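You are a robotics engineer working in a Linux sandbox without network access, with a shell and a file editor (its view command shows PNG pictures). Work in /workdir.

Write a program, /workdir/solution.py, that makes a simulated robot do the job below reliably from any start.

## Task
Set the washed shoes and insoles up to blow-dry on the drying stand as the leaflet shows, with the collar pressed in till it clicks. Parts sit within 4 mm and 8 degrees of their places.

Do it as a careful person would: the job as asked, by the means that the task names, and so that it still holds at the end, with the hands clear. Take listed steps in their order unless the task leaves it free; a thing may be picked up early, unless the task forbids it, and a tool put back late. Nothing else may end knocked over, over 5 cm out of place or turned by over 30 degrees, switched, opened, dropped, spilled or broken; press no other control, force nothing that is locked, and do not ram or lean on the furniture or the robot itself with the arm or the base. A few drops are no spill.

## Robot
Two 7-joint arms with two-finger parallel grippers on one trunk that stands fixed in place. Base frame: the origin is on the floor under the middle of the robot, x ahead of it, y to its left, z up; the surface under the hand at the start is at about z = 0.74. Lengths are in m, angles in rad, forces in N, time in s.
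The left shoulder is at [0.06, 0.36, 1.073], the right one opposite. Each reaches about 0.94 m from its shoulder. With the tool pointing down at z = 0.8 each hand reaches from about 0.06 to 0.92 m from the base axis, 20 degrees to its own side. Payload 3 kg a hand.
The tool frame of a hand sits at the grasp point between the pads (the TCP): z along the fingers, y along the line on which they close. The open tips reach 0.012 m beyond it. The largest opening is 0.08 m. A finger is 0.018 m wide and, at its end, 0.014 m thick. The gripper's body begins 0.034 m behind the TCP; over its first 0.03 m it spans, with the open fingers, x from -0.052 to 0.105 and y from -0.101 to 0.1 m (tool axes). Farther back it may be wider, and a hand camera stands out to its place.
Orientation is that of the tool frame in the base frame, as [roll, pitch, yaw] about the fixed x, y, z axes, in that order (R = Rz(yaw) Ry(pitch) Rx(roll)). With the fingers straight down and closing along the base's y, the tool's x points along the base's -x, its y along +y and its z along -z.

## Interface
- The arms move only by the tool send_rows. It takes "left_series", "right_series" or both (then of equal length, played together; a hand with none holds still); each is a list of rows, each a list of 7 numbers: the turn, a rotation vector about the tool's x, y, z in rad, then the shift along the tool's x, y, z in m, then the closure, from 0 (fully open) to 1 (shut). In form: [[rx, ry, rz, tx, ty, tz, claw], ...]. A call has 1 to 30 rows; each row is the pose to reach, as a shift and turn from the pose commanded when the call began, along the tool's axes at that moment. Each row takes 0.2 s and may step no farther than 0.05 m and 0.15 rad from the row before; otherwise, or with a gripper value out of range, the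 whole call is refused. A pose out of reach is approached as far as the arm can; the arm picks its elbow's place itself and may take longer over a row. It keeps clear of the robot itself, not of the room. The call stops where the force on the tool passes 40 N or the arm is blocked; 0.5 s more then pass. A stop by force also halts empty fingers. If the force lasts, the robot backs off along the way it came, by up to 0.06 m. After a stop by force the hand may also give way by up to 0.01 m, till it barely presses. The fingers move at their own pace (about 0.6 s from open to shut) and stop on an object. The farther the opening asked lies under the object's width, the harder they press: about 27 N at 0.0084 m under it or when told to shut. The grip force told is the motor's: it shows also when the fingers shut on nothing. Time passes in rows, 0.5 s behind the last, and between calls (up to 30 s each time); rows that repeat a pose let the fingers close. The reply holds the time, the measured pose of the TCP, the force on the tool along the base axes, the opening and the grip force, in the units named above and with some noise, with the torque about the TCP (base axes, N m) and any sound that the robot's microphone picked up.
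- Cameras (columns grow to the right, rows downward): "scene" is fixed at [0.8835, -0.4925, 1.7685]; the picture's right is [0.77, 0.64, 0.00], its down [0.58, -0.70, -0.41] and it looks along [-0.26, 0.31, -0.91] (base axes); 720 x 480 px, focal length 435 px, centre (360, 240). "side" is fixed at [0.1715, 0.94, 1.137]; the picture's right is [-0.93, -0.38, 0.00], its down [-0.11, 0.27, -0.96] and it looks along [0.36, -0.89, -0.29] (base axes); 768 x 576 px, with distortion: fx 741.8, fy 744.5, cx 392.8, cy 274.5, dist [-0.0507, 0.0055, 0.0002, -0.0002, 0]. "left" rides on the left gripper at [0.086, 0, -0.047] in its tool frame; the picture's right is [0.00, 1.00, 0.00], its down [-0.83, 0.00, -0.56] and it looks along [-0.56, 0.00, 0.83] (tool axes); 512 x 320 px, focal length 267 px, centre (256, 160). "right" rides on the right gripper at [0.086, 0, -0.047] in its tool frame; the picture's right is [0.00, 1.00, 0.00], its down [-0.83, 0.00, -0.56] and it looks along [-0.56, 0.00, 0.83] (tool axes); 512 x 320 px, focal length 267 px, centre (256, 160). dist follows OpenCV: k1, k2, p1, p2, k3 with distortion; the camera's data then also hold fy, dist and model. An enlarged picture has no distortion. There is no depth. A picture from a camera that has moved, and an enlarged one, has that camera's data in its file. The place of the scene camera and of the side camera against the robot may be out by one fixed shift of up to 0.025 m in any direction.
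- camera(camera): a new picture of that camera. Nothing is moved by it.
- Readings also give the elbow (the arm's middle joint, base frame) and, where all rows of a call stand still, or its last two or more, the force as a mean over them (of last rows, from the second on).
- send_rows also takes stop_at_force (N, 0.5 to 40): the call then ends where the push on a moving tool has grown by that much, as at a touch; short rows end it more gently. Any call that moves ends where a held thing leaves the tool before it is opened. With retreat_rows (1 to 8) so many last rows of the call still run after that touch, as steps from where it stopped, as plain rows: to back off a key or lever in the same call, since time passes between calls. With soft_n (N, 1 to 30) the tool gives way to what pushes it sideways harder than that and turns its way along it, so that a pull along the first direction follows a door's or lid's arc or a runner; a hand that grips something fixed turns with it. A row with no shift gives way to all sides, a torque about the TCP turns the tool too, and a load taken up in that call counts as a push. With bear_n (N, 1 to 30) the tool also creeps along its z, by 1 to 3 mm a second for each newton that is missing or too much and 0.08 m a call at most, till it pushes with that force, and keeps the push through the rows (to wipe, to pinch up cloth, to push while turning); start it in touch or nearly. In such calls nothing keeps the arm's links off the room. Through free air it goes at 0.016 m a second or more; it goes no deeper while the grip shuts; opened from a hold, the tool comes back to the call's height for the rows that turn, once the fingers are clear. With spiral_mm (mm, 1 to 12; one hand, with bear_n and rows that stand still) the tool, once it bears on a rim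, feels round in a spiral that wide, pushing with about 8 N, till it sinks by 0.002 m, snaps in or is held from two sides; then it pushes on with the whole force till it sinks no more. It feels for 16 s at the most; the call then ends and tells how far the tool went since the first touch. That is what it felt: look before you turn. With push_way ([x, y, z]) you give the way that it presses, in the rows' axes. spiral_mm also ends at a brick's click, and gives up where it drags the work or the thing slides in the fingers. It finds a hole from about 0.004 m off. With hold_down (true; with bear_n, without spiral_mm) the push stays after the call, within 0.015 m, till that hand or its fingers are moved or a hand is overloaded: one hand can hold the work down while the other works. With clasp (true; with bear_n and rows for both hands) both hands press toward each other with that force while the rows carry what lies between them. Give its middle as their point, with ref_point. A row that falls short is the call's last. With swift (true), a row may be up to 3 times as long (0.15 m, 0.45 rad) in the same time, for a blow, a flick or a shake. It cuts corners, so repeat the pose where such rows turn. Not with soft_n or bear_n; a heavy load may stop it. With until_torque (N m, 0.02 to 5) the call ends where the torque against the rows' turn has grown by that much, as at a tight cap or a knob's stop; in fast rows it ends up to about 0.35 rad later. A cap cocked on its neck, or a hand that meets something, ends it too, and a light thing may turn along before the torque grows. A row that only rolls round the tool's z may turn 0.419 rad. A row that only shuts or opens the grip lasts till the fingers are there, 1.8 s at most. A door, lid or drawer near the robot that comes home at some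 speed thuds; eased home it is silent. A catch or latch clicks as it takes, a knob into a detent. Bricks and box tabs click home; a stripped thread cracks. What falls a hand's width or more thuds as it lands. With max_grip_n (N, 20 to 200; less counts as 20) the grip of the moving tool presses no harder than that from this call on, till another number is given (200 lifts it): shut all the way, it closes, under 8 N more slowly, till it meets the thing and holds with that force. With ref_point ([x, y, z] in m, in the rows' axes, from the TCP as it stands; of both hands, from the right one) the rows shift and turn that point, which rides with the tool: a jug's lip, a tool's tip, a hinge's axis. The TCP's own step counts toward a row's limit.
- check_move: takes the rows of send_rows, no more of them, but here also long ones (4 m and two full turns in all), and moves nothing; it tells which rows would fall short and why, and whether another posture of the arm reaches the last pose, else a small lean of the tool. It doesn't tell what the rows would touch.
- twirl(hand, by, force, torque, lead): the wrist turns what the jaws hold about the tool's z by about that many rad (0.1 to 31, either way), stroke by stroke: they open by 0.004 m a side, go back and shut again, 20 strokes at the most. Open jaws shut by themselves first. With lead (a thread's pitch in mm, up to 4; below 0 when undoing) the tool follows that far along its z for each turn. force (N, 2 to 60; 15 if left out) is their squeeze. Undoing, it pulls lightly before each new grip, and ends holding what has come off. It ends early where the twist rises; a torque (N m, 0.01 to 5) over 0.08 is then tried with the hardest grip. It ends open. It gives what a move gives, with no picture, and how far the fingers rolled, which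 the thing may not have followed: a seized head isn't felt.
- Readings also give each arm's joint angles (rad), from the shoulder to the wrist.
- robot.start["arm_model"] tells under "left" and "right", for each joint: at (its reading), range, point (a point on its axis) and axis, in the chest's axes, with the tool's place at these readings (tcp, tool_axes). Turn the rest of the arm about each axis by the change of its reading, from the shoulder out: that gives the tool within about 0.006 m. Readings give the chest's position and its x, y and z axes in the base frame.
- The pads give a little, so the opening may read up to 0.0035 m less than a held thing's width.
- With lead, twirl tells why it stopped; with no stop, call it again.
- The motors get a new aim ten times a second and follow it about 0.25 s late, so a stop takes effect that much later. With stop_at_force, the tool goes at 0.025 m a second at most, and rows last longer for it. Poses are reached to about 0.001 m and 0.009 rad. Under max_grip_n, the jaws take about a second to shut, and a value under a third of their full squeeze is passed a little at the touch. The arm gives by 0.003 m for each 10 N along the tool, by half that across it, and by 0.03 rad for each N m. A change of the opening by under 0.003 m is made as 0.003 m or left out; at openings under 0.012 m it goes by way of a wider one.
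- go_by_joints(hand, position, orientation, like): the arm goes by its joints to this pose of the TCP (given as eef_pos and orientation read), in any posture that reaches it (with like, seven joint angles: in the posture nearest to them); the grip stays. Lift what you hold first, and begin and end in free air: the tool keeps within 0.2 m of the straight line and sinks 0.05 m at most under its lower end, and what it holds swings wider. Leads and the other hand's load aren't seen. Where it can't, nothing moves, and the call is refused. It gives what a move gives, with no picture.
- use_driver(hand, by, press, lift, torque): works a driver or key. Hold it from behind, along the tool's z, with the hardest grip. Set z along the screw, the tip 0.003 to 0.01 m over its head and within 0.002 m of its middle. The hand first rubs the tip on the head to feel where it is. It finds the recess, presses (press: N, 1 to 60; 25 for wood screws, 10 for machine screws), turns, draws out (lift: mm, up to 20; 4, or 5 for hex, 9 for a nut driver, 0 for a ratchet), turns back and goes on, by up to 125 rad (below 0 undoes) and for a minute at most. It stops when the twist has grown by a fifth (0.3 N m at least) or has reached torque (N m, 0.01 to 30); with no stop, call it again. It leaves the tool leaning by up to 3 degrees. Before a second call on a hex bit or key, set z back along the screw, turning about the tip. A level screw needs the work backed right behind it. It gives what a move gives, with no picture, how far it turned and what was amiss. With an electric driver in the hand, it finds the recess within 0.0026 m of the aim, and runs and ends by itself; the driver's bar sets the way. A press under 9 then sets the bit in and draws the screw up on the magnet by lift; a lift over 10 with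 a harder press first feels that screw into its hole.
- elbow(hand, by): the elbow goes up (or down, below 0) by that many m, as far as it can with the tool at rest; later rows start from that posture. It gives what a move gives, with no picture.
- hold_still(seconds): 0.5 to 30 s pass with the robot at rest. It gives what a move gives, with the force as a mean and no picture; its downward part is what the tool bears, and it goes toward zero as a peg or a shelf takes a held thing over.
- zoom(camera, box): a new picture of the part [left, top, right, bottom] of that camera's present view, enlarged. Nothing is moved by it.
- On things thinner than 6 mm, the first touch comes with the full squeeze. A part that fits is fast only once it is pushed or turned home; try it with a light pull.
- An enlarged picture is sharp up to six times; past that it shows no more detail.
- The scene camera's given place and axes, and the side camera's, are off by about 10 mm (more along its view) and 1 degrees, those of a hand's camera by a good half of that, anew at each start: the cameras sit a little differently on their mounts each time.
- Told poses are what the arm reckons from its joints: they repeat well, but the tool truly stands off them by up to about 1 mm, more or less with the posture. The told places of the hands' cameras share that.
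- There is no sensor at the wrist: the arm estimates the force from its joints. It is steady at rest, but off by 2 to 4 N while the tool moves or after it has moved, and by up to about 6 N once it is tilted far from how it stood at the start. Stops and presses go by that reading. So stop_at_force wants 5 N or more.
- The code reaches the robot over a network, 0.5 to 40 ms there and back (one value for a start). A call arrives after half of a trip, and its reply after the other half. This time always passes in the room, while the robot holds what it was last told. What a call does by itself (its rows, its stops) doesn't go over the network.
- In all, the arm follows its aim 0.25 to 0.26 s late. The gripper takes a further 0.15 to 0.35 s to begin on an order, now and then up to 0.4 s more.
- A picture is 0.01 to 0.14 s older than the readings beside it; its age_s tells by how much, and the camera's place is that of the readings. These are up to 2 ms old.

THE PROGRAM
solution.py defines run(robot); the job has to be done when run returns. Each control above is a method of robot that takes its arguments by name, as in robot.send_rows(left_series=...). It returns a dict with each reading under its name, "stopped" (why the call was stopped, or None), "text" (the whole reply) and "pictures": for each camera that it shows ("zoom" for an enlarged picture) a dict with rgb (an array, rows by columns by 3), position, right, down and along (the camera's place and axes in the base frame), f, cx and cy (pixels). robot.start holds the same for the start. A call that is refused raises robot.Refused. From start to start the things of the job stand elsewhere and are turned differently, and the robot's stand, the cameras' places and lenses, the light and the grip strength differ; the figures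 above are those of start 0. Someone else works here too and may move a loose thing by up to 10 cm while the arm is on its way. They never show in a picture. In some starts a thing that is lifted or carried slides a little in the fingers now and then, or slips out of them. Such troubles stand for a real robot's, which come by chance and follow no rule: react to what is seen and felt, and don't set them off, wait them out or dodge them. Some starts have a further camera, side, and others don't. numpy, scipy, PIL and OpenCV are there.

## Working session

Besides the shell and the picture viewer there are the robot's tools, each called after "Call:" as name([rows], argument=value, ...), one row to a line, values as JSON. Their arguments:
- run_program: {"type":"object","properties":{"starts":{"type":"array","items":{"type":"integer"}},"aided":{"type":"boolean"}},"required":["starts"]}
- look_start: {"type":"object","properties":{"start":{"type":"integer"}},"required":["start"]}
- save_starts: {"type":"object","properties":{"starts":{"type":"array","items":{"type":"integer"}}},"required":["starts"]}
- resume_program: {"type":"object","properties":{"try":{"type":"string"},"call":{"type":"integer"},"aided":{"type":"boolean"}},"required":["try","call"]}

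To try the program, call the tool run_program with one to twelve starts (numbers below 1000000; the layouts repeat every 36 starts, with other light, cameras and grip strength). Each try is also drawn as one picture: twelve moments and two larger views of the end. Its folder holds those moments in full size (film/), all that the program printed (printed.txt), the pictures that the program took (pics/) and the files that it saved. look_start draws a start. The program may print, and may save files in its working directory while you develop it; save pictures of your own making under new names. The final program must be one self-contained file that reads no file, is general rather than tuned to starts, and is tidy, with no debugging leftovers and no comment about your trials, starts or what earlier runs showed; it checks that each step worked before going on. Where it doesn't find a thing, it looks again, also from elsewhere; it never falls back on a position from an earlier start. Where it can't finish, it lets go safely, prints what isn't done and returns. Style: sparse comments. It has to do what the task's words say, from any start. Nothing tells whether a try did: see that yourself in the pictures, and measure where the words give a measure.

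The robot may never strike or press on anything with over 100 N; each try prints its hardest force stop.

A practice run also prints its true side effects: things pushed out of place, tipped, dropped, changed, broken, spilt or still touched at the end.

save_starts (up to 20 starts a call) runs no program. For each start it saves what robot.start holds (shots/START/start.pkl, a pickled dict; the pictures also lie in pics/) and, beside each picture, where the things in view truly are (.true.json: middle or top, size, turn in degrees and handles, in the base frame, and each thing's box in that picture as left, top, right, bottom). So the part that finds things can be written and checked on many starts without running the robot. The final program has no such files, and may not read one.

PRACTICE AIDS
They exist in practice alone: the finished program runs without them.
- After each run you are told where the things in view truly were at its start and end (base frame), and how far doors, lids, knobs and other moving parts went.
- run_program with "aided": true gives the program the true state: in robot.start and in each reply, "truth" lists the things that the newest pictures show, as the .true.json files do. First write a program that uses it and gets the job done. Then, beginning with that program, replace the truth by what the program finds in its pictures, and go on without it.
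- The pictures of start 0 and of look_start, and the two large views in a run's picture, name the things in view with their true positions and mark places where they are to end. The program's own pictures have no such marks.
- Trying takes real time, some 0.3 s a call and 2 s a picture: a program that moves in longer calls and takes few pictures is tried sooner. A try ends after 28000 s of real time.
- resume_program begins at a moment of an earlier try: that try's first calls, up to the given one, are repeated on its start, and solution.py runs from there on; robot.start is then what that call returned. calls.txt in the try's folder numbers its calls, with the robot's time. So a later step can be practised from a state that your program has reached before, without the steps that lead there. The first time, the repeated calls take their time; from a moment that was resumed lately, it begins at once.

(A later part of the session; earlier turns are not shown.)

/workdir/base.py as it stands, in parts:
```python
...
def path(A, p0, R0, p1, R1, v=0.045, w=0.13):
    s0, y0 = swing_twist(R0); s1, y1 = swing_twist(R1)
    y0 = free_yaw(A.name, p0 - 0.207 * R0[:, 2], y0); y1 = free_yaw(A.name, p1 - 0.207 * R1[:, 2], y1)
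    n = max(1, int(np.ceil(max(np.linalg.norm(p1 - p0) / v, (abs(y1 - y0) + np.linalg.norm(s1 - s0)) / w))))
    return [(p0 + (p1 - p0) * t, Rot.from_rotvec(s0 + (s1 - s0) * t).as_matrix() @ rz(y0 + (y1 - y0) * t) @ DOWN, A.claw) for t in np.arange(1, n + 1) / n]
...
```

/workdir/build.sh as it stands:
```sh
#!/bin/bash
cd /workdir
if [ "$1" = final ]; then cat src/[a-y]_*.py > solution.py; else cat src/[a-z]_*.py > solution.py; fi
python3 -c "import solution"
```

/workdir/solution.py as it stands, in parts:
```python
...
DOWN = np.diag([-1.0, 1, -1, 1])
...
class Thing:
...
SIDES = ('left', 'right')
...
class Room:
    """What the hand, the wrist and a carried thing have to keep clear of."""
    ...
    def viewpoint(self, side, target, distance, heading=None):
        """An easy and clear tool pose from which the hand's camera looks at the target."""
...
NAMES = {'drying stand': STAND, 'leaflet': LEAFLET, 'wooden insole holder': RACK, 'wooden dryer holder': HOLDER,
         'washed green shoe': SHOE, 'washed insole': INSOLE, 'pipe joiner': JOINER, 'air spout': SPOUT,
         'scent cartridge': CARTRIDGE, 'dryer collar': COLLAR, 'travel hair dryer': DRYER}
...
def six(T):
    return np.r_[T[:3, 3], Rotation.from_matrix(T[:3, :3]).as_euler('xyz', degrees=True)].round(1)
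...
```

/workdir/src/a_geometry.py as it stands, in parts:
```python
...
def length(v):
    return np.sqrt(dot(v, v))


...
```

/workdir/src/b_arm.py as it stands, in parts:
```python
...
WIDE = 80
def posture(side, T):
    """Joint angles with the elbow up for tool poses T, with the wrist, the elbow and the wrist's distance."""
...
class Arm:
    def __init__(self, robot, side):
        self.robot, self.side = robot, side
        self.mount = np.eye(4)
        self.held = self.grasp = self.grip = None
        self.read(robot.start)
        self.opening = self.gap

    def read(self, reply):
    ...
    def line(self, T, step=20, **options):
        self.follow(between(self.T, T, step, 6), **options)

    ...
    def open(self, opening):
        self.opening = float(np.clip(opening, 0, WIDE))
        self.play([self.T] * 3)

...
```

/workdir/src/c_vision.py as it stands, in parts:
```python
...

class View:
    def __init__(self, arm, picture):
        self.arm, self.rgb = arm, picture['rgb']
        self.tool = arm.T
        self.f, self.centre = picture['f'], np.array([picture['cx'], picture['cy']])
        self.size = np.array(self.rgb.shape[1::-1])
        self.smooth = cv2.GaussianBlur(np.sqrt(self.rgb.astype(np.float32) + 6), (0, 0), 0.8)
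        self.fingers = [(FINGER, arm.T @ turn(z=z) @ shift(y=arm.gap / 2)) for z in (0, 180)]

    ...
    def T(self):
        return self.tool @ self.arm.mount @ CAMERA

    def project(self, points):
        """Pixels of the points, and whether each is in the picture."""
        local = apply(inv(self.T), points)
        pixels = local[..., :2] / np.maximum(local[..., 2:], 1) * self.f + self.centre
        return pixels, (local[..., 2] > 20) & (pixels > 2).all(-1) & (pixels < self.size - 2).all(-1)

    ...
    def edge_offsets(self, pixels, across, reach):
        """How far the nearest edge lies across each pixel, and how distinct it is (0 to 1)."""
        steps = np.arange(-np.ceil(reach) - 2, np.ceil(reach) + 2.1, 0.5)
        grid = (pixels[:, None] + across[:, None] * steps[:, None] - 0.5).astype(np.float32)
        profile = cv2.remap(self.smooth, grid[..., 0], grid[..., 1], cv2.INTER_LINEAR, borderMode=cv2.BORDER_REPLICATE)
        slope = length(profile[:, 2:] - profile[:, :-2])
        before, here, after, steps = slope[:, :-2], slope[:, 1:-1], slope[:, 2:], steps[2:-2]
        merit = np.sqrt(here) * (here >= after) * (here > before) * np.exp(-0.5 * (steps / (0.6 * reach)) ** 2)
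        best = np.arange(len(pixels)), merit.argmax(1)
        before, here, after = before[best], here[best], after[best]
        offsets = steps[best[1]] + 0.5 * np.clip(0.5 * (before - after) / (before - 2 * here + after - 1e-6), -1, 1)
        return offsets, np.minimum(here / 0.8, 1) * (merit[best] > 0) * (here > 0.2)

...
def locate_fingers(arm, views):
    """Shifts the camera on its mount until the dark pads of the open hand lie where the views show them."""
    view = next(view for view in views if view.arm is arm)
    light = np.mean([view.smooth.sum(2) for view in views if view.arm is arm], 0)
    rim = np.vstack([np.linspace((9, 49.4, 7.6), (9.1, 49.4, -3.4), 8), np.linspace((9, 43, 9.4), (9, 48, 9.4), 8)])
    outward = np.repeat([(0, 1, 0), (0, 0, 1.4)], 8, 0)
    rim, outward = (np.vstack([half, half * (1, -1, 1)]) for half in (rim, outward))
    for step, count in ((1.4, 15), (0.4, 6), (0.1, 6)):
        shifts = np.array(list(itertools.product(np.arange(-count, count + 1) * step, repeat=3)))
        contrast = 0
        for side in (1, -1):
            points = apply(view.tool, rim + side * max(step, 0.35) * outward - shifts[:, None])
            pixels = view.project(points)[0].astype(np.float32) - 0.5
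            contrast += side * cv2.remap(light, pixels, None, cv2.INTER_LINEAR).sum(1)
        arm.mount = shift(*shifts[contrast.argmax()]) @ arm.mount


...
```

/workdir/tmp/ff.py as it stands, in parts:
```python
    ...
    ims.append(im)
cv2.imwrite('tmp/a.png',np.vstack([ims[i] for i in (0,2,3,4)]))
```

Call:
run_program(starts=[0,1,2,4,6,7], aided=true)

```text
start 0: the program ran to its end; ended at 118 s after 71 calls; force stops 0; side effects: air shoe1 is still touched; picture: runs/015_start0/film.png
truly, at the start (base frame, m): drying stand middle [0.454, 0.006, 0.761], turned 167.0 degrees; washed green shoe middle [0.485, 0.389, 0.774], turned 102.0 degrees; washed insole middle [0.673, 0.359, 0.782], turned -83.0 degrees; pipe joiner middle [0.561, -0.199, 0.771], turned 19.0 degrees; air spout middle [0.573, -0.433, 0.768], turned -80.0 degrees; washed green shoe middle [0.514, 0.221, 0.774], turned 5.0 degrees; washed insole middle [0.712, 0.363, 0.782], turned -83.0 degrees; pipe joiner middle [0.362, -0.224, 0.771], turned -17.0 degrees; air spout middle [0.717, -0.106, 0.768], turned -76.0 degrees; scent cartridge middle [0.513, -0.264, 0.751], turned -13.0 degrees; travel hair dryer middle [0.813, -0.38, 0.761], turned 40.0 degrees; dryer collar middle [0.733, -0.447, 0.76], turned 90.0 degrees; wooden dryer holder middle [0.738, -0.24, 0.758], turned -90.0 degrees; wooden insole holder middle [0.694, 0.361, 0.76], turned -83.0 degrees; leaflet middle [0.894, 0.036, 0.873], turned -88.0 degrees
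truly, at the end (base frame, m): drying stand middle [0.454, 0.006, 0.761], turned 167.0 degrees; washed green shoe middle [0.518, 0.034, 0.786], turned 166.0 degrees; washed insole middle [0.673, 0.359, 0.782], turned -83.0 degrees; pipe joiner middle [0.561, -0.199, 0.771], turned 19.0 degrees; air spout middle [0.573, -0.433, 0.768], turned -80.0 degrees; washed green shoe middle [0.603, 0.198, 0.782], turned -18.0 degrees; washed insole middle [0.712, 0.363, 0.782], turned -83.0 degrees; pipe joiner middle [0.362, -0.224, 0.771], turned -17.0 degrees; air spout middle [0.717, -0.106, 0.768], turned -76.0 degrees; scent cartridge middle [0.513, -0.264, 0.751], turned -13.0 degrees; travel hair dryer middle [0.813, -0.38, 0.761], turned 40.0 degrees; dryer collar middle [0.733, -0.447, 0.76], turned 90.0 degrees; wooden insole holder middle [0.694, 0.361, 0.76], turned -83.0 degrees; leaflet middle [0.894, 0.036, 0.873], turned -88.0 degrees
^^^^^^^^^^^^^^^^^^^^^^^^^^^^^^^^^^
  File "solution.py", line 953, in take
    raise Mishap(f'the {thing.kind.name} is not between the fingers')
<run_path>.Mishap: the shoe is not between the fingers

real time 38.98608207702637

start 1: the program ran to its end; ended at 199 s after 143 calls; force stops 0; side effects: air insole0 is still touched; picture: runs/015_start1/film.png
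truly, at the start (base frame, m): drying stand middle [0.676, -0.043, 0.761], turned -94.0 degrees; washed green shoe middle [0.442, 0.276, 0.774], turned 86.0 degrees; washed insole middle [0.764, 0.294, 0.782], turned -93.0 degrees; pipe joiner middle [0.627, -0.291, 0.771], turned 7.0 degrees; air spout middle [0.588, -0.534, 0.768], turned -28.0 degrees; washed green shoe middle [0.639, 0.277, 0.774], turned -63.0 degrees; washed insole middle [0.804, 0.292, 0.782], turned -93.0 degrees; pipe joiner middle [0.45, -0.309, 0.771], turned 118.0 degrees; air spout middle [0.467, -0.064, 0.768], turned 178.0 degrees; scent cartridge middle [0.538, -0.296, 0.751], turned 53.0 degrees; travel hair dryer middle [0.765, -0.454, 0.761], turned 96.0 degrees; dryer collar middle [0.591, -0.429, 0.76], turned -85.0 degrees; wooden dryer holder middle [0.738, -0.29, 0.758], turned -90.0 degrees; wooden insole holder middle [0.785, 0.293, 0.76], turned -93.0 degrees; leaflet middle [0.917, -0.04, 0.873], turned -90.0 degrees
truly, at the end (base frame, m): drying stand middle [0.679, -0.056, 0.761], turned -95.0 degrees; washed green shoe middle [0.641, 0.005, 0.786], turned -91.0 degrees; washed insole middle [0.58, 0.005, 0.803], turned -94.0 degrees; pipe joiner middle [0.627, -0.291, 0.771], turned 7.0 degrees; air spout middle [0.588, -0.534, 0.768], turned -28.0 degrees; washed green shoe middle [0.727, -0.016, 0.786], turned -99.0 degrees; washed insole middle [0.784, -0.015, 0.784], turned -95.0 degrees; pipe joiner middle [0.45, -0.309, 0.771], turned 118.0 degrees; air spout middle [0.467, -0.064, 0.768], turned 178.0 degrees; scent cartridge middle [0.538, -0.296, 0.751], turned 53.0 degrees; travel hair dryer middle [0.765, -0.454, 0.761], turned 96.0 degrees; dryer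 collar middle [0.591, -0.429, 0.76], turned -85.0 degrees; wooden dryer holder middle [0.738, -0.29, 0.758], turned -90.0 degrees; leaflet middle [0.917, -0.04, 0.873], turned -90.0 degrees; wooden insole holder middle [0.783, 0.293, 0.76], turned -94.0 degrees
p, where, opening)
    ~~~~^^^^^^^^^^^^^^^^^^^^^^^^^^^^^^
  File "solution.py", line 997, in put
    raise Mishap(f'the {thing.kind.name} does not go in')
<run_path>.Mishap: the insole does not go in

real time 78.45534706115723

start 2: the program ran to its end; ended at 172 s after 118 calls; force stops 0; side effects: air insole0 is still touched; picture: runs/015_start2/film.png
truly, at the start (base frame, m): drying stand middle [0.727, -0.035, 0.761], turned -91.0 degrees; washed green shoe middle [0.507, 0.276, 0.774], turned -135.0 degrees; washed insole middle [0.816, 0.253, 0.782], turned -89.0 degrees; pipe joiner middle [0.454, -0.32, 0.771], turned -40.0 degrees; air spout middle [0.638, -0.35, 0.768], turned 144.0 degrees; washed green shoe middle [0.697, 0.286, 0.774], turned -69.0 degrees; washed insole middle [0.856, 0.254, 0.782], turned -89.0 degrees; pipe joiner middle [0.542, 0.037, 0.771], turned 123.0 degrees; air spout middle [0.887, -0.466, 0.768], turned 172.0 degrees; scent cartridge middle [0.638, -0.456, 0.751], turned -72.0 degrees; travel hair dryer middle [0.847, -0.333, 0.817], turned -82.0 degrees; dryer collar middle [0.516, -0.164, 0.76], turned -56.0 degrees; wooden insole holder middle [0.838, 0.253, 0.76], turned -89.0 degrees
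truly, at the end (base frame, m): drying stand middle [0.727, -0.035, 0.761], turned -91.0 degrees; washed green shoe middle [0.686, 0.019, 0.786], turned -99.0 degrees; washed insole middle [0.827, 0.029, 0.792], turned -91.0 degrees; pipe joiner middle [0.454, -0.32, 0.771], turned -40.0 degrees; air spout middle [0.638, -0.35, 0.768], turned 144.0 degrees; washed green shoe middle [0.772, 0.021, 0.786], turned -98.0 degrees; washed insole middle [0.854, 0.254, 0.782], turned -90.0 degrees; pipe joiner middle [0.542, 0.037, 0.771], turned 123.0 degrees; air spout middle [0.887, -0.466, 0.768], turned 172.0 degrees; scent cartridge middle [0.638, -0.456, 0.751], turned -72.0 degrees; travel hair dryer middle [0.847, -0.333, 0.817], turned -82.0 degrees; dryer collar middle [0.516, -0.164, 0.76], turned -56.0 degrees; leaflet middle [1.005, 0.092, 0.873], turned -87.0 degrees; wooden insole holder middle [0.835, 0.253, 0.76], turned -90.0 degrees; wooden dryer holder middle [0.84, -0.288, 0.758], turned -82.0 degrees
p, where, opening)
    ~~~~^^^^^^^^^^^^^^^^^^^^^^^^^^^^^^
  File "solution.py", line 997, in put
    raise Mishap(f'the {thing.kind.name} does not go in')
<run_path>.Mishap: the insole does not go in

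real time 60.11930751800537

start 4: the program ran to its end; ended at 0 s after 1 calls; force stops 0; side effects: none; picture: runs/015_start4/film.png
truly, at the start (base frame, m): drying stand middle [0.749, -0.039, 0.761], turned -81.0 degrees; washed green shoe middle [0.601, 0.28, 0.774], turned 116.0 degrees; washed insole middle [0.822, 0.296, 0.782], turned -91.0 degrees; pipe joiner middle [0.551, -0.071, 0.771], turned -138.0 degrees; air spout middle [0.654, -0.336, 0.768], turned -71.0 degrees; washed green shoe middle [0.75, 0.288, 0.774], turned -84.0 degrees; washed insole middle [0.862, 0.295, 0.782], turned -91.0 degrees; pipe joiner middle [0.55, -0.388, 0.771], turned 38.0 degrees; air spout middle [0.736, -0.327, 0.768], turned -112.0 degrees; scent cartridge middle [0.436, -0.193, 0.751], turned 66.0 degrees; travel hair dryer middle [0.903, -0.373, 0.761], turned 73.0 degrees; dryer collar middle [0.755, -0.499, 0.76], turned -135.0 degrees
truly, at the end (base frame, m): drying stand middle [0.749, -0.039, 0.761], turned -81.0 degrees; washed green shoe middle [0.601, 0.28, 0.774], turned 116.0 degrees; washed insole middle [0.822, 0.296, 0.782], turned -91.0 degrees; pipe joiner middle [0.551, -0.071, 0.771], turned -138.0 degrees; air spout middle [0.654, -0.336, 0.768], turned -71.0 degrees; washed green shoe middle [0.75, 0.288, 0.774], turned -84.0 degrees; washed insole middle [0.862, 0.295, 0.782], turned -91.0 degrees; pipe joiner middle [0.55, -0.388, 0.771], turned 38.0 degrees; air spout middle [0.736, -0.327, 0.768], turned -112.0 degrees; scent cartridge middle [0.436, -0.193, 0.751], turned 66.0 degrees; travel hair dryer middle [0.903, -0.373, 0.761], turned 73.0 degrees; dryer collar middle [0.755, -0.499, 0.76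], turned -135.0 degrees
           ~~~~~~~~~~~~^^
Refused: -0.0012500000000001954 is not a number from 0 to 1

real time 0.09242987632751465

start 6: the program ran to its end; ended at 32 s after 17 calls; force stops 0; side effects: none; picture: runs/015_start6/film.png
truly, at the start (base frame, m): drying stand middle [0.788, 0.129, 0.761], turned -90.0 degrees; washed green shoe middle [0.615, 0.445, 0.774], turned 117.0 degrees; washed insole middle [0.844, 0.432, 0.782], turned -93.0 degrees; pipe joiner middle [0.701, -0.4, 0.771], turned -39.0 degrees; air spout middle [0.629, -0.154, 0.768], turned 37.0 degrees; washed green shoe middle [0.755, 0.418, 0.774], turned -97.0 degrees; washed insole middle [0.884, 0.43, 0.782], turned -93.0 degrees; pipe joiner middle [0.498, -0.044, 0.771], turned -168.0 degrees; air spout middle [0.789, -0.318, 0.768], turned -76.0 degrees; scent cartridge middle [0.588, -0.27, 0.751], turned 68.0 degrees; travel hair dryer middle [0.774, -0.105, 0.762], turned 14.0 degrees; dryer collar middle [0.705, -0.27, 0.76], turned -88.0 degrees
truly, at the end (base frame, m): drying stand middle [0.788, 0.129, 0.761], turned -90.0 degrees; washed green shoe middle [0.615, 0.445, 0.774], turned 117.0 degrees; washed insole middle [0.844, 0.432, 0.782], turned -93.0 degrees; pipe joiner middle [0.701, -0.4, 0.771], turned -39.0 degrees; air spout middle [0.629, -0.154, 0.768], turned 37.0 degrees; washed green shoe middle [0.755, 0.418, 0.774], turned -97.0 degrees; washed insole middle [0.884, 0.43, 0.782], turned -93.0 degrees; pipe joiner middle [0.498, -0.044, 0.771], turned -168.0 degrees; air spout middle [0.789, -0.318, 0.768], turned -76.0 degrees; scent cartridge middle [0.588, -0.27, 0.751], turned 68.0 degrees; travel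 hair dryer middle [0.774, -0.105, 0.762], turned 14.0 degrees; dryer collar middle [0.705, -0.27, 0.76], turned -88.0 degrees
rm did not get there: {stopped or "out of reach"}')
<run_path>.Mishap: the right arm did not get there: stopped in row 11 (right hand): the arm was blocked; the commanded pose is now the measured one

real time 8.40983533859253

start 7: the program ran to its end; ended at 0 s after 1 calls; force stops 0; side effects: none; picture: runs/015_start7/film.png
truly, at the start (base frame, m): drying stand middle [0.753, 0.018, 0.761], turned -91.0 degrees; washed green shoe middle [0.477, 0.273, 0.774], turned 11.0 degrees; washed insole middle [0.869, 0.342, 0.782], turned -85.0 degrees; pipe joiner middle [0.691, -0.467, 0.771], turned 16.0 degrees; air spout middle [0.7, -0.256, 0.768], turned -118.0 degrees; washed green shoe middle [0.674, 0.375, 0.774], turned 54.0 degrees; washed insole middle [0.908, 0.345, 0.782], turned -85.0 degrees; pipe joiner middle [0.56, -0.288, 0.771], turned 100.0 degrees; air spout middle [0.702, -0.346, 0.768], turned -177.0 degrees; scent cartridge middle [0.853, -0.436, 0.751], turned 152.0 degrees; travel hair dryer middle [0.842, -0.311, 0.761], turned 37.0 degrees; dryer collar middle [0.461, -0.159, 0.76], turned -56.0 degrees; wooden dryer holder middle [0.839, -0.239, 0.758], turned -90.0 degrees
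truly, at the end (base frame, m): drying stand middle [0.753, 0.018, 0.761], turned -91.0 degrees; washed green shoe middle [0.477, 0.273, 0.774], turned 11.0 degrees; washed insole middle [0.869, 0.342, 0.782], turned -85.0 degrees; pipe joiner middle [0.691, -0.467, 0.771], turned 16.0 degrees; air spout middle [0.7, -0.256, 0.768], turned -118.0 degrees; washed green shoe middle [0.674, 0.375, 0.774], turned 54.0 degrees; washed insole middle [0.908, 0.345, 0.782], turned -85.0 degrees; pipe joiner middle [0.56, -0.288, 0.771], turned 100.0 degrees; air spout middle [0.702, -0.346, 0.768], turned -177.0 degrees; scent cartridge middle [0.853, -0.436, 0.751], turned 152.0 degrees; travel hair dryer middle [0.842, -0.311, 0.761], turned 37.0 degrees; dryer collar middle [0.461, -0.159, 0.76], turned -56.0 degrees; wooden dryer holder middle [0.839, -0.239, 0.758], turned -90.0 degrees
           ~~~~~~~~~~~~^^
Refused: -0.0012500000000001954 is not a number from 0 to 1

real time 0.09096336364746094
```

```bash
cd /workdir; F='grep -vE "^\[.{0,10}\]     "'; for k in 0 1 2; do echo "=== $k"; grep -vE "^\[.{0,10}\]     |^  |things" runs/015_start$k/log.txt | cut -c1-200 | tail -$([ $k = 0 ] && echo 12 || echo 70); done; tail -22 runs/015_start6/log.txt | cut -c1-200
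```

```text
=== 0
[59 94s]  fit stand 1 q 0.25 [454.4   4.1  -0.    0.   -0.  166.6] moved 0.5 0.1
[59 94s] placed [ 2.4  0.7  0.  -0.   0.  -2.4]
[59 94s] plan shoe 13.8 1
[60 99s] TAKE right shoe grasp [ 14.   0.  40.  10.   0. 180.] opening 71.5 tool [ 527.1  223.1   40.    10.    -0.  -174. ]
[63 109s] TRUTH off washed green shoe 51.5 [563. 207.  34.] 6.0 0
[63 109s]  fit shoe 1 q 0.24 [511.8 220.7  -0.   -0.    0.    6.5] moved 1.7 0.4
[65 110s] TRUTH off washed green shoe 99.7 [608. 193.  34.] 3.0 0
[65 110s]  fit shoe 1 q 0.12 [511.3 220.4  -0.   -0.    0.    5.8] moved 0.6 0.6
[71 118s]   open right 0 -> gap 0.0 F [-1.9 -0.1  4. ] q [ 0.8   1.12  0.21  1.04 -0.35  1.14 -2.16]
[71 118s] Traceback (most recent call last):
<run_path>.Mishap: the shoe is not between the fingers

=== 1
[57 95s] put: left 1.5
[58 95s] TRUTH off drying stand 10.7 [679. -56.  21.] -95.0 0
[58 95s]  grip shoe q 0.75 delta [-0.6 -0.8  2.1  0.   3.3  0.1]
[59 97s]   open left 65.1 -> gap 65.1 F [-1.5 -1.4 -0.1] q [ 0.38  1.11  0.26  1.06 -0.3   1.01 -1.  ]
[61 99s]  fit shoe 1 q 0.60 [725.8 -13.3  12.   -0.    0.  -95.9] moved 2.7 0.7
[62 99s]  fit stand 1 q 0.18 [677.5 -66.8  -0.   -0.    0.  -95.1] moved 0.4 0.1
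[62 99s] placed [ 2.4 -0.7  0.   0.  -0.  -0.8]
[62 99s] plan shoe 14.4 1
[62 99s] TAKE left shoe grasp [14.  0. 40. 10.  0.  0.] opening 71.5 tool [441.8 293.6  40.   10.    0.   87.3]
[64 106s]  fit shoe 1 q 0.41 [436.5 275.5  -0.    0.    0.   87.7] moved 6.3 0.3
[66 107s]  fit shoe 1 q 0.47 [434.1 283.5  -0.    0.    0.   86.2] moved 8.3 1.5
[72 115s]   open left 0 -> gap 52.9 F [-2.3  0.4  2.8] q [ 0.36  0.27 -0.17  2.65  0.16  0.39  1.54]
[73 115s]  grip shoe q 0.08 delta [-0.9 -0.6  0.9  0.  -1.6 -0.1]
[74 117s] PUT [639.1  -3.1  12.   -0.    0.  -95.1] tool [638.4 -16.2  53.   10.    1.6 -94.9] F [-1.8  1.3 -2.1]
[77 125s] TRUTH off washed green shoe 10.1 [640.   6.  83.] -91.0 2
[77 125s]  fit stand 1 q 0.00 [677.5 -66.8  -0.   -0.    0.  -95.1] moved 0.0 0.0
[78 125s]  grip shoe q 0.66 delta [-0.1  0.2 -0.6  0.  -0.1  0. ]
[82 128s] TRUTH off washed green shoe 9.3 [639.   6.  57.] -91.0 1
[82 128s]  fit stand 1 q 0.00 [677.5 -66.8  -0.   -0.    0.  -95.1] moved 0.0 0.0
[83 128s]  grip shoe q 0.34 delta [-0.1 -0.5  0.7  0.1 -1.  -0.1]
[86 131s] touch: left -0.4
[86 131s] put: left -0.4
[87 131s] TRUTH off washed green shoe 9.8 [641.   6.  47.] -91.0 1
[87 131s]  grip shoe q 0.40 delta [-3.2 -2.   4.5  0.2  6.4  0.2]
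[88 133s]   open left 58.5 -> gap 58.8 F [-0.7  0.   1.4] q [ 0.42  0.78  0.18  1.72 -0.42  0.53 -0.78]
[90 136s] TRUTH off washed green shoe 8.8 [641.   5.  46.] -91.0 0
[90 136s]  fit shoe 1 q 0.57 [636.8  -2.3  12.   -0.    0.  -95.7] moved 2.4 0.6
[91 136s]  fit stand 1 q 0.23 [676.5 -66.1  -0.   -0.    0.  -95.5] moved 1.2 0.4
[91 136s] placed [ 0.3 -1.7  0.  -0.  -0.  -0.2]
[91 136s] plan insole 29.9 1
[91 136s] TAKE left insole grasp [-15.   0.  34.   0. -15.   0.] opening 20 tool [806.9 304.5  44.    0.  -15.  -93.1]
[93 145s]  fit insole 1 q 0.77 [804.8 290.5  10.    3.3  -0.  -93.7] moved 1.6 3.3
[95 146s]  fit insole 1 q 0.67 [803.9 286.5  10.    2.   -0.  -93.7] moved 4.1 1.3
[99 152s]   open left 0 -> gap 3.5 F [-1.7 -1.6 -0.3] q [-0.19  1.12  0.34  1.09 -0.07  1.06 -1.61]
[100 152s]  grip insole q 0.43 delta [ 0.  0.  0.  0. -0.  0.]
[101 154s] PUT [785.3 -16.   22.2  12.    0.  -95.5] tool [779.7  -0.4  55.5  12.4 -14.7 -98.7] F [-1.9 -0.6 -0.2]
[103 158s]  fit stand 1 q 0.51 [677.  -63.5  -0.   -0.    0.  -95.3] moved 2.7 0.2
[104 158s]  grip insole q 0.05 delta [ 0.  0.  0. -0.  0.  0.]
[108 161s]  fit stand 1 q 0.44 [677.9 -70.4  -0.   -0.    0.  -95. ] moved 7.0 0.4
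[109 161s]  grip insole q 0.61 delta [ 0. -0.  0. -0.  0. -0.]
[113 166s]   rows {'stop_at_force': 7} F [-0.7  0.3  0.3] gap 0.0035 STOP stopped in row 9 (left hand): FORCE []
[113 166s] touch: left -0.2
[113 166s] put: left -0.2
[114 166s]  grip insole q 0.00 delta [ 0. -0.  0.  0.  0. -0.]
[115 168s]   open left 11 -> gap 10.4 F [-1.4  0.3 -0.1] q [ 0.22  1.11  0.34  1.19 -0.17  0.61 -1.24]
[117 170s] TRUTH off washed insole 10.4 [784. -15.  44.] -95.0 3
[117 170s]  fit insole 1 q 0.67 [788.4 -32.7  22.2  15.7  -0.1 -93.2] moved 13.6 4.1
[118 170s]  fit stand 1 q 0.26 [679.4 -70.9   0.   -0.    0.  -94.4] moved 1.6 0.6
[118 170s] placed [13.9  3.3 10.2 15.7 -0.1  1.2]
[118 170s] plan insole 17.2 1
[118 170s] TAKE left insole grasp [10.  0. 39.  0.  0.  0.] opening 20 tool [763.8 285.1  49.    0.    0.  -92. ]
[120 174s]  fit insole 1 q 0.83 [764.5 296.8  10.    1.9   0.  -93.6] moved 1.7 1.8
[122 175s]  fit insole 1 q 0.89 [762.4 284.4  10.    0.8   0.  -93.7] moved 12.5 1.1
[128 183s]   open left 0 -> gap 3.5 F [-1.5 -0.3  0. ] q [-0.06  0.89  0.23  1.5  -0.24  0.79 -1.38]
[129 183s] TRUTH off washed insole 9.7 [764. 294.  42.] -94.0 1
[129 183s]  grip insole q 0.65 delta [-0.   0.4  0.   0.  -0.   0. ]
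[130 185s] PUT [583.   -3.   18.8   9.    0.  -94.4] tool [575.8 -12.4  57.3   9.    0.  -94.4] F [-0.3 -0.3 -0.4]
[132 189s] TRUTH off washed insole 9.1 [570.   8. 102.] -94.0 9
[132 189s]  fit stand 1 q 0.32 [681.2 -71.5  -0.   -0.    0.  -93.7] moved 1.9 0.7
[133 189s]  grip insole q 0.88 delta [-0.   0.7 -0.  -0.   0.   0. ]
[137 192s] TRUTH off washed insole 9.5 [574.   6.  81.] -94.0 9
[137 192s]  fit stand 1 q 0.38 [681.4 -72.4  -0.   -0.    0.  -94.5] moved 0.9 0.8
[138 192s]  grip insole q 0.65 delta [ 0.  -0.7  0.  -0.  -0.  -0. ]
[142 197s]   rows {'stop_at_force': 7} F [-1.6 -0.3  0.5] gap 0.0035 STOP stopped in row 7 (left hand): FORCE []
[142 197s] touch: left 13.0
[143 199s]   rows {'bear_n': 9, 'soft_n': 5} F [-4.2  0.8  8.6] gap 0.0035 STOP  []
[143 199s] bear: left 12.6 off [-0.8  0.4  0.  -0.3 -0.3  0.1]
[143 199s] Traceback (most recent call last):
<run_path>.Mishap: the insole does not go in

=== 2
[18 33s]  fit dryer 8 q 0.34 [ 842.5 -295.3    3.1   -0.8   -2.9  -86.3] moved 6.3 5.3
[20 37s] TRUTH off leaflet 23.0 [1005.   92.  133.] -87.0 0
[32 66s]   unwind left None
[33 66s] mounts {'left': array([-7.23, -3.3 , 23.79, -0.02, -0.08,  0.03]), 'right': array([ -3.78, -13.15,  22.36,   0.15,  -0.09,  -0.22])} cpu 0.2
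[33 66s] mounts {'left': array([-12.13,  -0.3 ,  26.29,   0.01,  -0.07,  -0.01]), 'right': array([ -3.82, -13.36,  22.34,   0.21,  -0.09,  -0.35])} cpu 1.8
[33 66s] plan shoe 12.5 1
[33 66s] TAKE left shoe grasp [14.  0. 40. 10.  0.  0.] opening 71.5 tool [702.7 273.1  40.   10.    0.  -68.7]
[35 74s]  fit shoe 1 q 0.19 [695.8 284.9   0.   -0.    0.  -64.7] moved 2.2 4.0
[37 74s]  fit shoe 1 q 0.31 [693.7 285.1   0.    0.    0.  -63.6] moved 2.1 1.1
[43 82s]   open left 0 -> gap 55.3 F [ 0.8 -0.5  0.1] q [ 0.05  0.7   0.08  1.91 -0.37  0.41 -0.67]
[44 82s]  grip shoe q 0.32 delta [-0.2 -0.1  0.3  0.  -0.2 -0. ]
[45 84s] PUT [771.2  23.3  12.    0.   -0.  -90.6] tool [771.2   9.5  52.3  10.    0.2 -90.6] F [ 2.4  0.6 -0.8]
[47 87s]  fit stand 1 q 0.00 [726.6 -36.2  -0.    0.   -0.  -90.6] moved 0.0 0.0
[48 87s]  grip shoe q 0.79 delta [-1.2 -1.4  3.3  0.3  9.4  0.3]
[52 90s]  fit stand 1 q 0.00 [726.6 -36.2  -0.    0.   -0.  -90.6] moved 0.0 0.0
[53 90s]  grip shoe q 0.46 delta [ 1.6  0.6 -0.5  0.1 -3.4 -0.2]
[57 96s]   rows {'stop_at_force': 7} F [1.7 0.2 0.7] gap 0.0551 STOP stopped in row 3 (left hand): FORCE []
[57 96s] touch: left 1.6
[57 96s] put: left 1.6
[58 96s]  grip shoe q 0.35 delta [ 0.1  0.3 -0.5  0.1 -2.7 -0. ]
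[59 97s]   open left 67.1 -> gap 67.0 F [ 1.  -0.2  0.8] q [ 0.36  1.12  0.2   1.07 -0.41  0.87 -0.89]
[61 99s]  fit shoe 1 q 0.49 [770.8  24.3  12.    0.   -0.  -92. ] moved 1.1 1.4
[62 99s]  fit stand 1 q 0.17 [726.8 -37.5  -0.    0.   -0.  -90.1] moved 1.3 0.5
[62 99s] placed [-1.9 -0.1  0.  -0.   0.  -1.9]
[62 99s] plan shoe 13.6 1
[63 104s] TAKE right shoe grasp [ 14.   0.  40. -10.   0. 180.] opening 71.5 tool [497.1 266.   40.  -10.   -0.   45.5]
[65 110s]  fit shoe 1 q 0.22 [ 507.7  275.6    0.     0.     0.  -134.5] moved 0.9 0.0
[67 111s]  fit shoe 1 q 0.22 [ 503.8  279.    -0.     0.     0.  -128.7] moved 5.1 5.8
[73 119s]   open right 0 -> gap 55.4 F [-2.5 -0.8  0.9] q [-1.77 -1.21  2.51  1.08  0.49  1.02 -0.07]
[74 119s]  grip shoe q 0.40 delta [-0.  -0.3  0.2  0.3 -2.2 -0.1]
[75 120s] PUT [682.9  22.6  12.    0.   -0.  -90.1] tool [682.6   8.6  52.1  -9.7   2.1  89.4] F [-2.3 -1.  -1.3]
[77 124s]  fit stand 1 q 0.20 [726.3 -38.3  -0.    0.   -0.  -90.6] moved 1.0 0.5
[78 124s]  grip shoe q 0.42 delta [-1.7 -0.6  1.  -0.1  1.3 -0.1]
[82 127s]  fit stand 1 q 0.44 [725.7 -40.8  -0.    0.   -0.  -92.7] moved 2.6 2.2
[83 127s]  grip shoe q 0.44 delta [-1.3 -0.7  2.8  0.1  0.4 -0.1]
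[87 131s] touch: left -2.3
[87 131s] put: left -2.3
[88 131s]  grip shoe q 0.37 delta [-0.3  0.1  3.4  0.3 -1.8 -0. ]
[89 133s]   open right 58.5 -> gap 58.1 F [-1.8  0.4 -0.6] q [-2.08 -0.99  2.52  1.54  0.67  0.68 -1.32]
[91 135s]  fit shoe 1 q 0.55 [686.7  20.6  12.    0.   -0.  -93.2] moved 2.2 0.5
[92 135s]  fit stand 1 q 0.22 [725.4 -40.4  -0.    0.   -0.  -93.4] moved 0.5 0.6
[92 135s] placed [1.4 1.7 0.  0.  0.  0.1]
[92 135s] plan insole 31.2 1
[93 144s] TAKE left insole grasp [-15.   0.  34.   0. -15.   0.] opening 20 tool [813.5 269.1  44.    3.1 -15.  -89. ]
[95 149s]  fit insole 1 q 0.75 [815.1 247.   10.   -0.5  -0.  -88.9] moved 7.2 1.4
[97 150s]  fit insole 1 q 0.82 [815.8 236.   10.   -1.2  -0.  -89.5] moved 11.0 0.9
[103 158s]   open left 0 -> gap 3.6 F [ 1.3 -0.4  0.3] q [ 0.04  1.05  0.09  1.19  0.24  0.87 -1.63]
[104 158s] TRUTH off washed insole 17.0 [815. 253.  42.] -90.0 1
[104 158s]  grip insole q 0.29 delta [ 0. -0.  0. -0.  0. -0.]
[105 160s] PUT [832.2  13.8  18.8   9.   -0.  -93.4] tool [827.8  29.   52.4   9.3 -14.8 -95.8] F [ 0.5  0.4 -0.1]
[107 162s] TRUTH off washed insole 18.7 [820.  32.  98.] -93.0 9
[107 162s]  fit stand 1 q 0.36 [726.1 -45.5  -0.    0.   -0.  -92.8] moved 5.2 0.5
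[108 162s] TRUTH off drying stand 10.5 [727. -35.  21.] -91.0 0
[108 162s]  grip insole q 0.38 delta [ 0.  -0.2 -0.   0.   0.  -0. ]
[112 165s] TRUTH off washed insole 18.2 [825.  28.  76.] -93.0 9
[112 165s]  fit stand 1 q 0.48 [727.2 -44.1  -0.    0.   -0.  -92.5] moved 1.8 0.3
[113 165s]  grip insole q 0.54 delta [-0. -0. -0. -0.  0.  0.]
[117 170s]   rows {'stop_at_force': 7} F [-0.6 -1.   2. ] gap 0.0036 STOP stopped in row 6 (left hand): FORCE []
[117 170s] touch: left 18.1
[118 172s]   rows {'bear_n': 9, 'soft_n': 5} F [-2.5 -0.8  1.7] gap 0.0036 STOP  []
[118 172s] bear: left 8.7 off [-0.  -1.2  0.   0.1 -0.1 -0.8]
[118 172s] Traceback (most recent call last):
<run_path>.Mishap: the insole does not go in

  File "solution.py", line 1153, in run
    try: _run(Spy(robot))
         ~~~~^^^^^^^^^^^^
  File "solution.py", line 1041, in run
    Job(robot).work()
    ~~~~~~~~~~~~~~~^^
  File "solution.py", line 1032, in work
    self.survey()
    ~~~~~~~~~~~^^
  File "solution.py", line 887, in survey
    views = [self.view(side, (x, sign * y, 0), 430) for side, sign in zip(SIDES, (1, -1))
             ~~~~~~~~~^^^^^^^^^^^^^^^^^^^^^^^^^^^^^
  File "solution.py", line 881, in view
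    self.go(arm, T)
    ~~~~~~~^^^^^^^^
  File "solution.py", line 864, in go
    arm.follow(Room(self.others(arm.held)).route(arm, T))
    ~~~~~~~~~~^^^^^^^^^^^^^^^^^^^^^^^^^^^^^^^^^^^^^^^^^^^
  File "solution.py", line 387, in follow
    raise Mishap(f'the {self.side} arm did not get there: {stopped or "out of reach"}')
<run_path>.Mishap: the right arm did not get there: stopped in row 11 (right hand): the arm was blocked; the commanded pose is now the measured one
```

View /workdir/runs/015_start6/film.png

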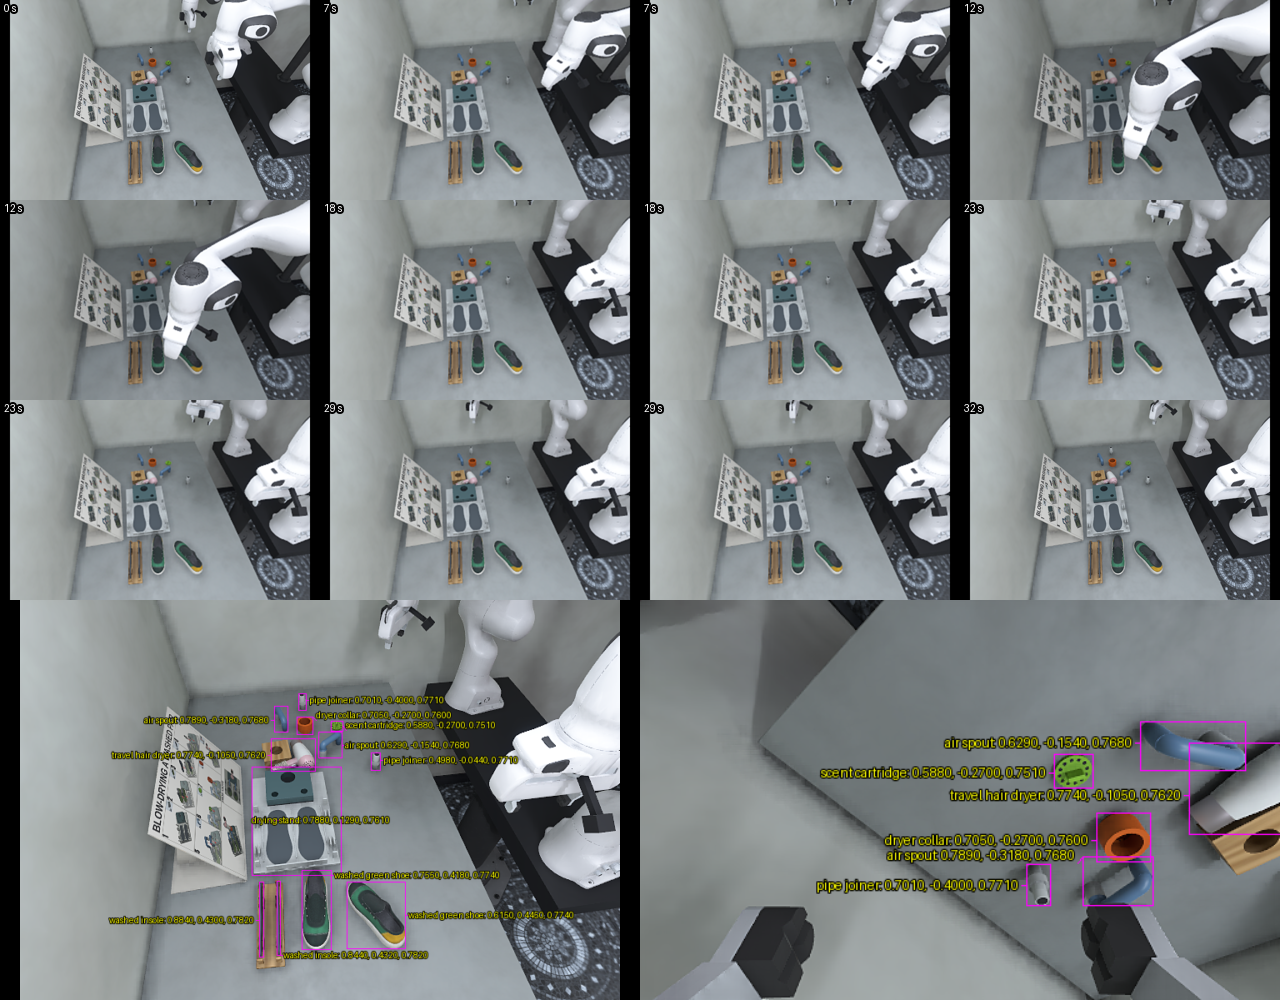

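```bash
cd /workdir; sed -i 's/cv2.remap(light, pixels, None, cv2.INTER_LINEAR).sum(1)/sample(light, pixels).sum(1)/; s/pixels = view.project(points)\[0\].astype(np.float32) - 0.5/pixels = view.project(points)[0]/' src/c_vision.py; python3 - <<'E'
p='src/c_vision.py'; s=open(p).read()
s=s.replace('''class View:''','''def sample(image, pixels):
    return cv2.remap(image, (pixels - 0.5).astype(np.float32), None, cv2.INTER_LINEAR, borderMode=cv2.BORDER_REPLICATE)


class View:''')
s=s.replace('''        grid = (pixels[:, None] + across[:, None] * steps[:, None] - 0.5).astype(np.float32)
        profile = cv2.remap(self.smooth, grid[..., 0], grid[..., 1], cv2.INTER_LINEAR, borderMode=cv2.BORDER_REPLICATE)
''','''        profile = sample(self.smooth, pixels[:, None] + across[:, None] * steps[:, None])
''')
open(p,'w').write(s)
p='src/b_arm.py'; s=open(p).read()
s=s.replace("self.opening = self.gap\n","self.opening = WIDE\n")
open(p,'w').write(s)
E
./build.sh
cat > tools/off.py <<'E'
import sys; sys.path.insert(0,'/workdir')
import pickle,warnings; warnings.filterwarnings('ignore')
import solution as S
from solution import *
S.log=lambda *a: print(*a)
KINDS={k.name:k for k in NAMES.values()}
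class FArm: pass
def load(run,sel=lambda d:True,mount='last'):
    D=pickle.load(open(f'/workdir/runs/{run}/views.pkl','rb')); arms={}
    for side in SIDES:
        a=arms[side]=FArm(); a.side=side; a.held=None
        ms=[d['mount'] for d in D if d['side']==side]; a.mount=ms[-1] if mount=='last' and ms else np.eye(4)
    V=[]
    for i,d in enumerate(D):
        d['i']=i
        if not sel(d): continue
        a=arms[d['side']]; a.T=d['T']; a.gap=d['gap']
        v=View(a,dict(rgb=cv2.imdecode(np.frombuffer(d['png'],np.uint8),1),f=d['f'],cx=d['cx'],cy=d['cy'])); v.d=d; V.append(v)
    return arms,V
def things_of(v): return [Thing(KINDS[n],T.copy()) for n,T,h in v.d['things']]
E
python3 - <<'E'
from tools.off import *
import time,json,glob
for r in ('015_start0','015_start1','015_start2','014_start8'):
    arms,V=load(r,lambda d:d['i']<8,None); t=time.time()
    for a in arms.values(): locate_fingers(a,V)
    print(r,[a.mount[:3,3] for a in arms.values()],time.time()-t)
for k in range(12):
    s=pickle.load(open(f'shots/{k}/start.pkl','rb'))
    L={t['name']:t for f in glob.glob(f'shots/{k}/pics/*.true.json') for t in (lambda j: j if isinstance(j,list) else j.get('things',[]))(json.load(open(f)))}
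    print(k,L.get('leaflet',{}).get('centre'),L.get('leaflet',{}).get('yaw'),s['right_eef_pos'],s['left_eef_pos'])
arms,V=load('015_start6')
for v in V: print(v.arm.side,six(v.tool@DOWN))
R=Room([]); T=R.viewpoint('right',np.array([820,-400,0.]),430)[1]; print(six(T@DOWN),posture('right',T))
E
```

```text
015_start0 [array([  3.8,   0.1, -11.8]), array([ 1.1, -5.4, -2.3])] 0.5354697704315186
015_start1 [array([-2.2,  1.3, -0.6]), array([-1.2,  0.6,  2. ])] 0.47109127044677734
015_start2 [array([ 3.3, -0.3, -3.5]), array([-11.7,  -0.3,   6.6])] 0.45231151580810547
014_start8 [array([ 4.8, -0.8, -2.9]), array([  8.6,   1.8, -11. ])] 0.4834003448486328
0 [0.894, 0.036, 0.873] -88.0 [0.6086, -0.2202, 1.0249] [0.5088, 0.1775, 1.0412]
1 [0.917, -0.04, 0.873] -90.0 [0.4956, -0.3314, 1.0775] [0.5967, 0.1016, 1.0789]
2 None None [0.4723, -0.2661, 1.0807] [0.5642, 0.1496, 1.0438]
3 [0.93, 0.08, 0.873] -90.0 [0.5157, -0.2038, 1.0327] [0.6381, 0.2379, 1.0045]
4 None None [0.4924, -0.2745, 1.0849] [0.5462, 0.2284, 1.0854]
5 None None [0.4941, -0.1569, 1.0867] [0.5037, 0.2897, 1.0481]
6 None None [0.4761, -0.2689, 1.0232] [0.4775, 0.2139, 1.0868]
7 None None [0.5744, -0.338, 1.0404] [0.4785, 0.0814, 1.0177]
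8 None None [0.6332, -0.2456, 1.0475] [0.5793, 0.2701, 1.0779]
9 None None [0.5338, -0.4252, 1.0421] [0.4065, 0.0567, 1.0821]
10 None None [0.5482, -0.2874, 1.0929] [0.5839, 0.2433, 1.0032]
11 [1.014, 0.16, 0.873] -92.0 [0.5344, -0.1989, 1.0055] [0.6277, 0.2544, 1.0207]
left [391.5 265.1 307.9  -0.3  -0.2 -60.1]
left [741.6 267.2 309.    0.1   0.  -60. ]
left [684.1 478.  307.9  -0.   -0.3 -30. ]
left [333.8 478.1 307.4   0.2  -0.5 -30. ]
right [ 392.  -265.8  307.8   -0.3    0.    60.3]
right [ 741.7 -266.5  307.5    0.2   -0.3   59.8]
right [ 668.4 -359.4  308.6    0.1   -0.6  -15.2]
[ 668.6 -359.4  308.1    0.    -0.2  -15. ] (array([ 0.  ,  0.2 ,  0.  ,  1.87, -0.  ,  1.07,  0.26]), array([ 579.87, -359.38,  514.81]), array([ 203.28, -359.83,  626.49]), np.float64(550.7405581711225))
```

```bash
cd /workdir; cat > tmp/mos.py <<'E'
from tools.off import *
ims=[]
for r in sys.argv[1:]:
    arms,V=load(r,lambda d:d['i']<8,None)
    for a in arms.values(): locate_fingers(a,V)
    xs=np.arange(1150,200,-2.5); ys=np.arange(800,-800,-2.5)
    P=np.stack([*np.meshgrid(xs,ys,indexing='ij'),np.zeros((len(xs),len(ys)))],-1)
    best=np.full(P.shape[:2],1e9); im=np.zeros(P.shape,np.uint8)
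    for v in V:
        u,ok=v.project(P); ok&=~((u[...,1]>235)&(abs(u[...,0]-256)>85))
        d=np.where(ok,length((P-v.T[:3,3])),1e9); k=d<best; best[k]=d[k]; im[k]=sample(v.rgb,u)[k]
    im=cv2.convertScaleAbs(im[...,::-1],alpha=1.3)
    L={t['name']:t for v in V for t in v.d['truth']}.get('leaflet')
    print(r,L and (L['centre'],L['yaw']))
    for y in range(-700,701,100): cv2.line(im,(int((800-y)/2.5),0),(int((800-y)/2.5),6),(0,255,255)); cv2.putText(im,str(y//10),(int((800-y)/2.5)-10,18),0,.35,(0,255,255))
    if L:
        x,y=np.array(L['centre'][:2])*1000
        cv2.line(im,(0,int((1150-x-130)/2.5)),(640,int((1150-x-130)/2.5)),(0,0,255)); cv2.line(im,(int((800-y+650)/2.5),0),(int((800-y+650)/2.5),400),(0,0,255))
    ims.append(im)
while len(ims)%2: ims.append(0*im)
cv2.imwrite('tmp/a.png',np.vstack([np.hstack(ims[i:i+2]) for i in range(0,len(ims),2)]))
E
PYTHONPATH=. python3 tmp/mos.py 015_start0 015_start1 015_start2 015_start6 014_start8
```

```text
Traceback (most recent call last):
  File "/workdir/tmp/mos.py", line 1, in <module>
    from tools.off import *
  File "/workdir/tools/off.py", line 3, in <module>
    import solution as S
  File "/workdir/solution.py", line 7, in <module>
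    import cv2
ModuleNotFoundError: No module named 'cv2'
```

View /workdir/tmp/a.png

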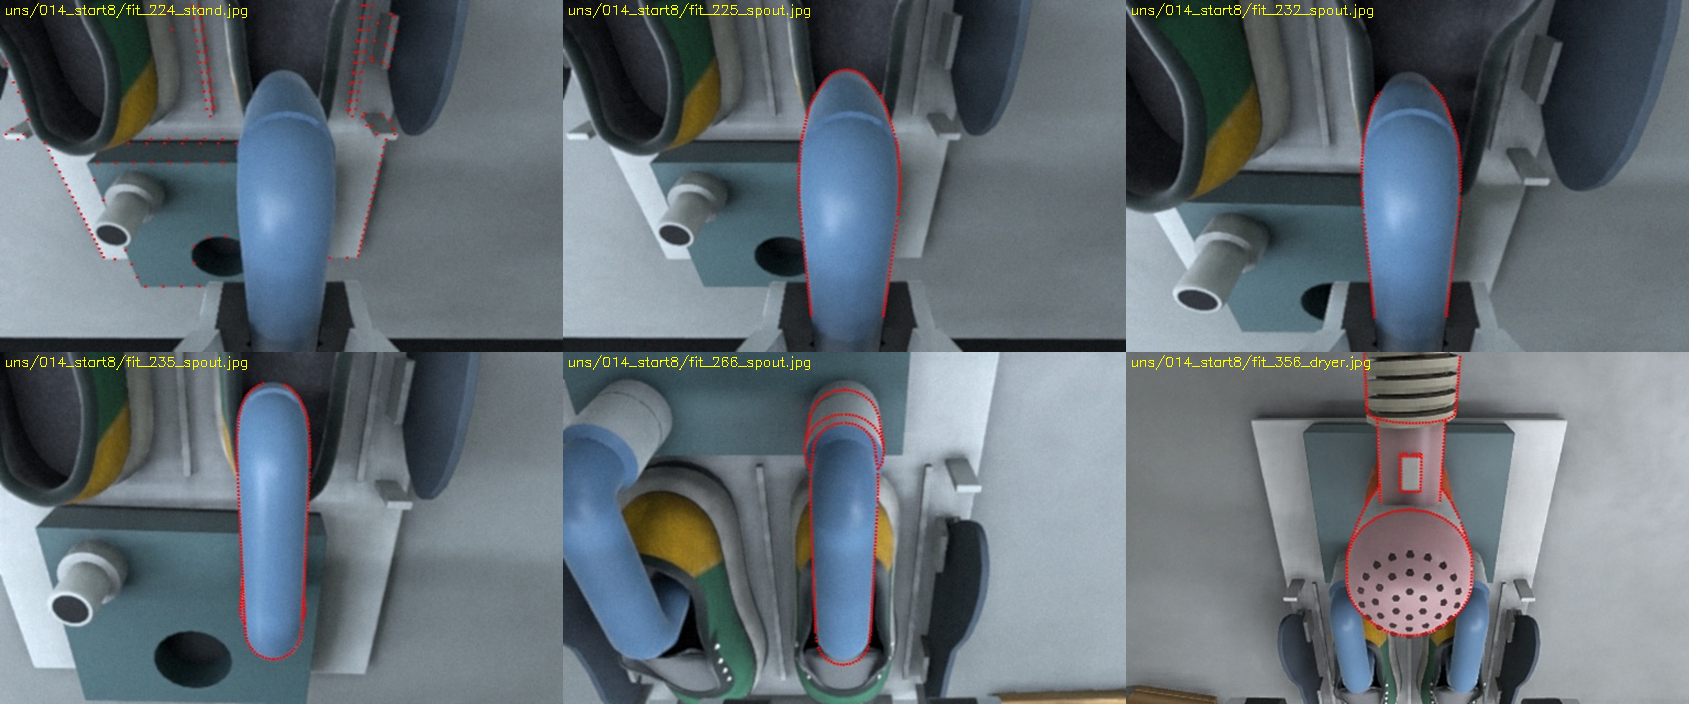

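```bash
cd /workdir; cat > py <<'E'
#!/bin/bash
cd /workdir; PYTHONPATH=/workdir:$PYTHONPATH exec python3 "$@"
E
chmod +x py; ./py tmp/mos.py 015_start0 015_start1 015_start2 015_start6 014_start8
```

```text
015_start0 ([0.894, 0.036, 0.873], -88.0)
015_start1 ([0.917, -0.04, 0.873], -90.0)
015_start2 ([1.005, 0.092, 0.873], -87.0)
015_start6 ([1.026, 0.107, 0.873], -88.0)
014_start8 ([0.913, 0.064, 0.873], -89.0)
```

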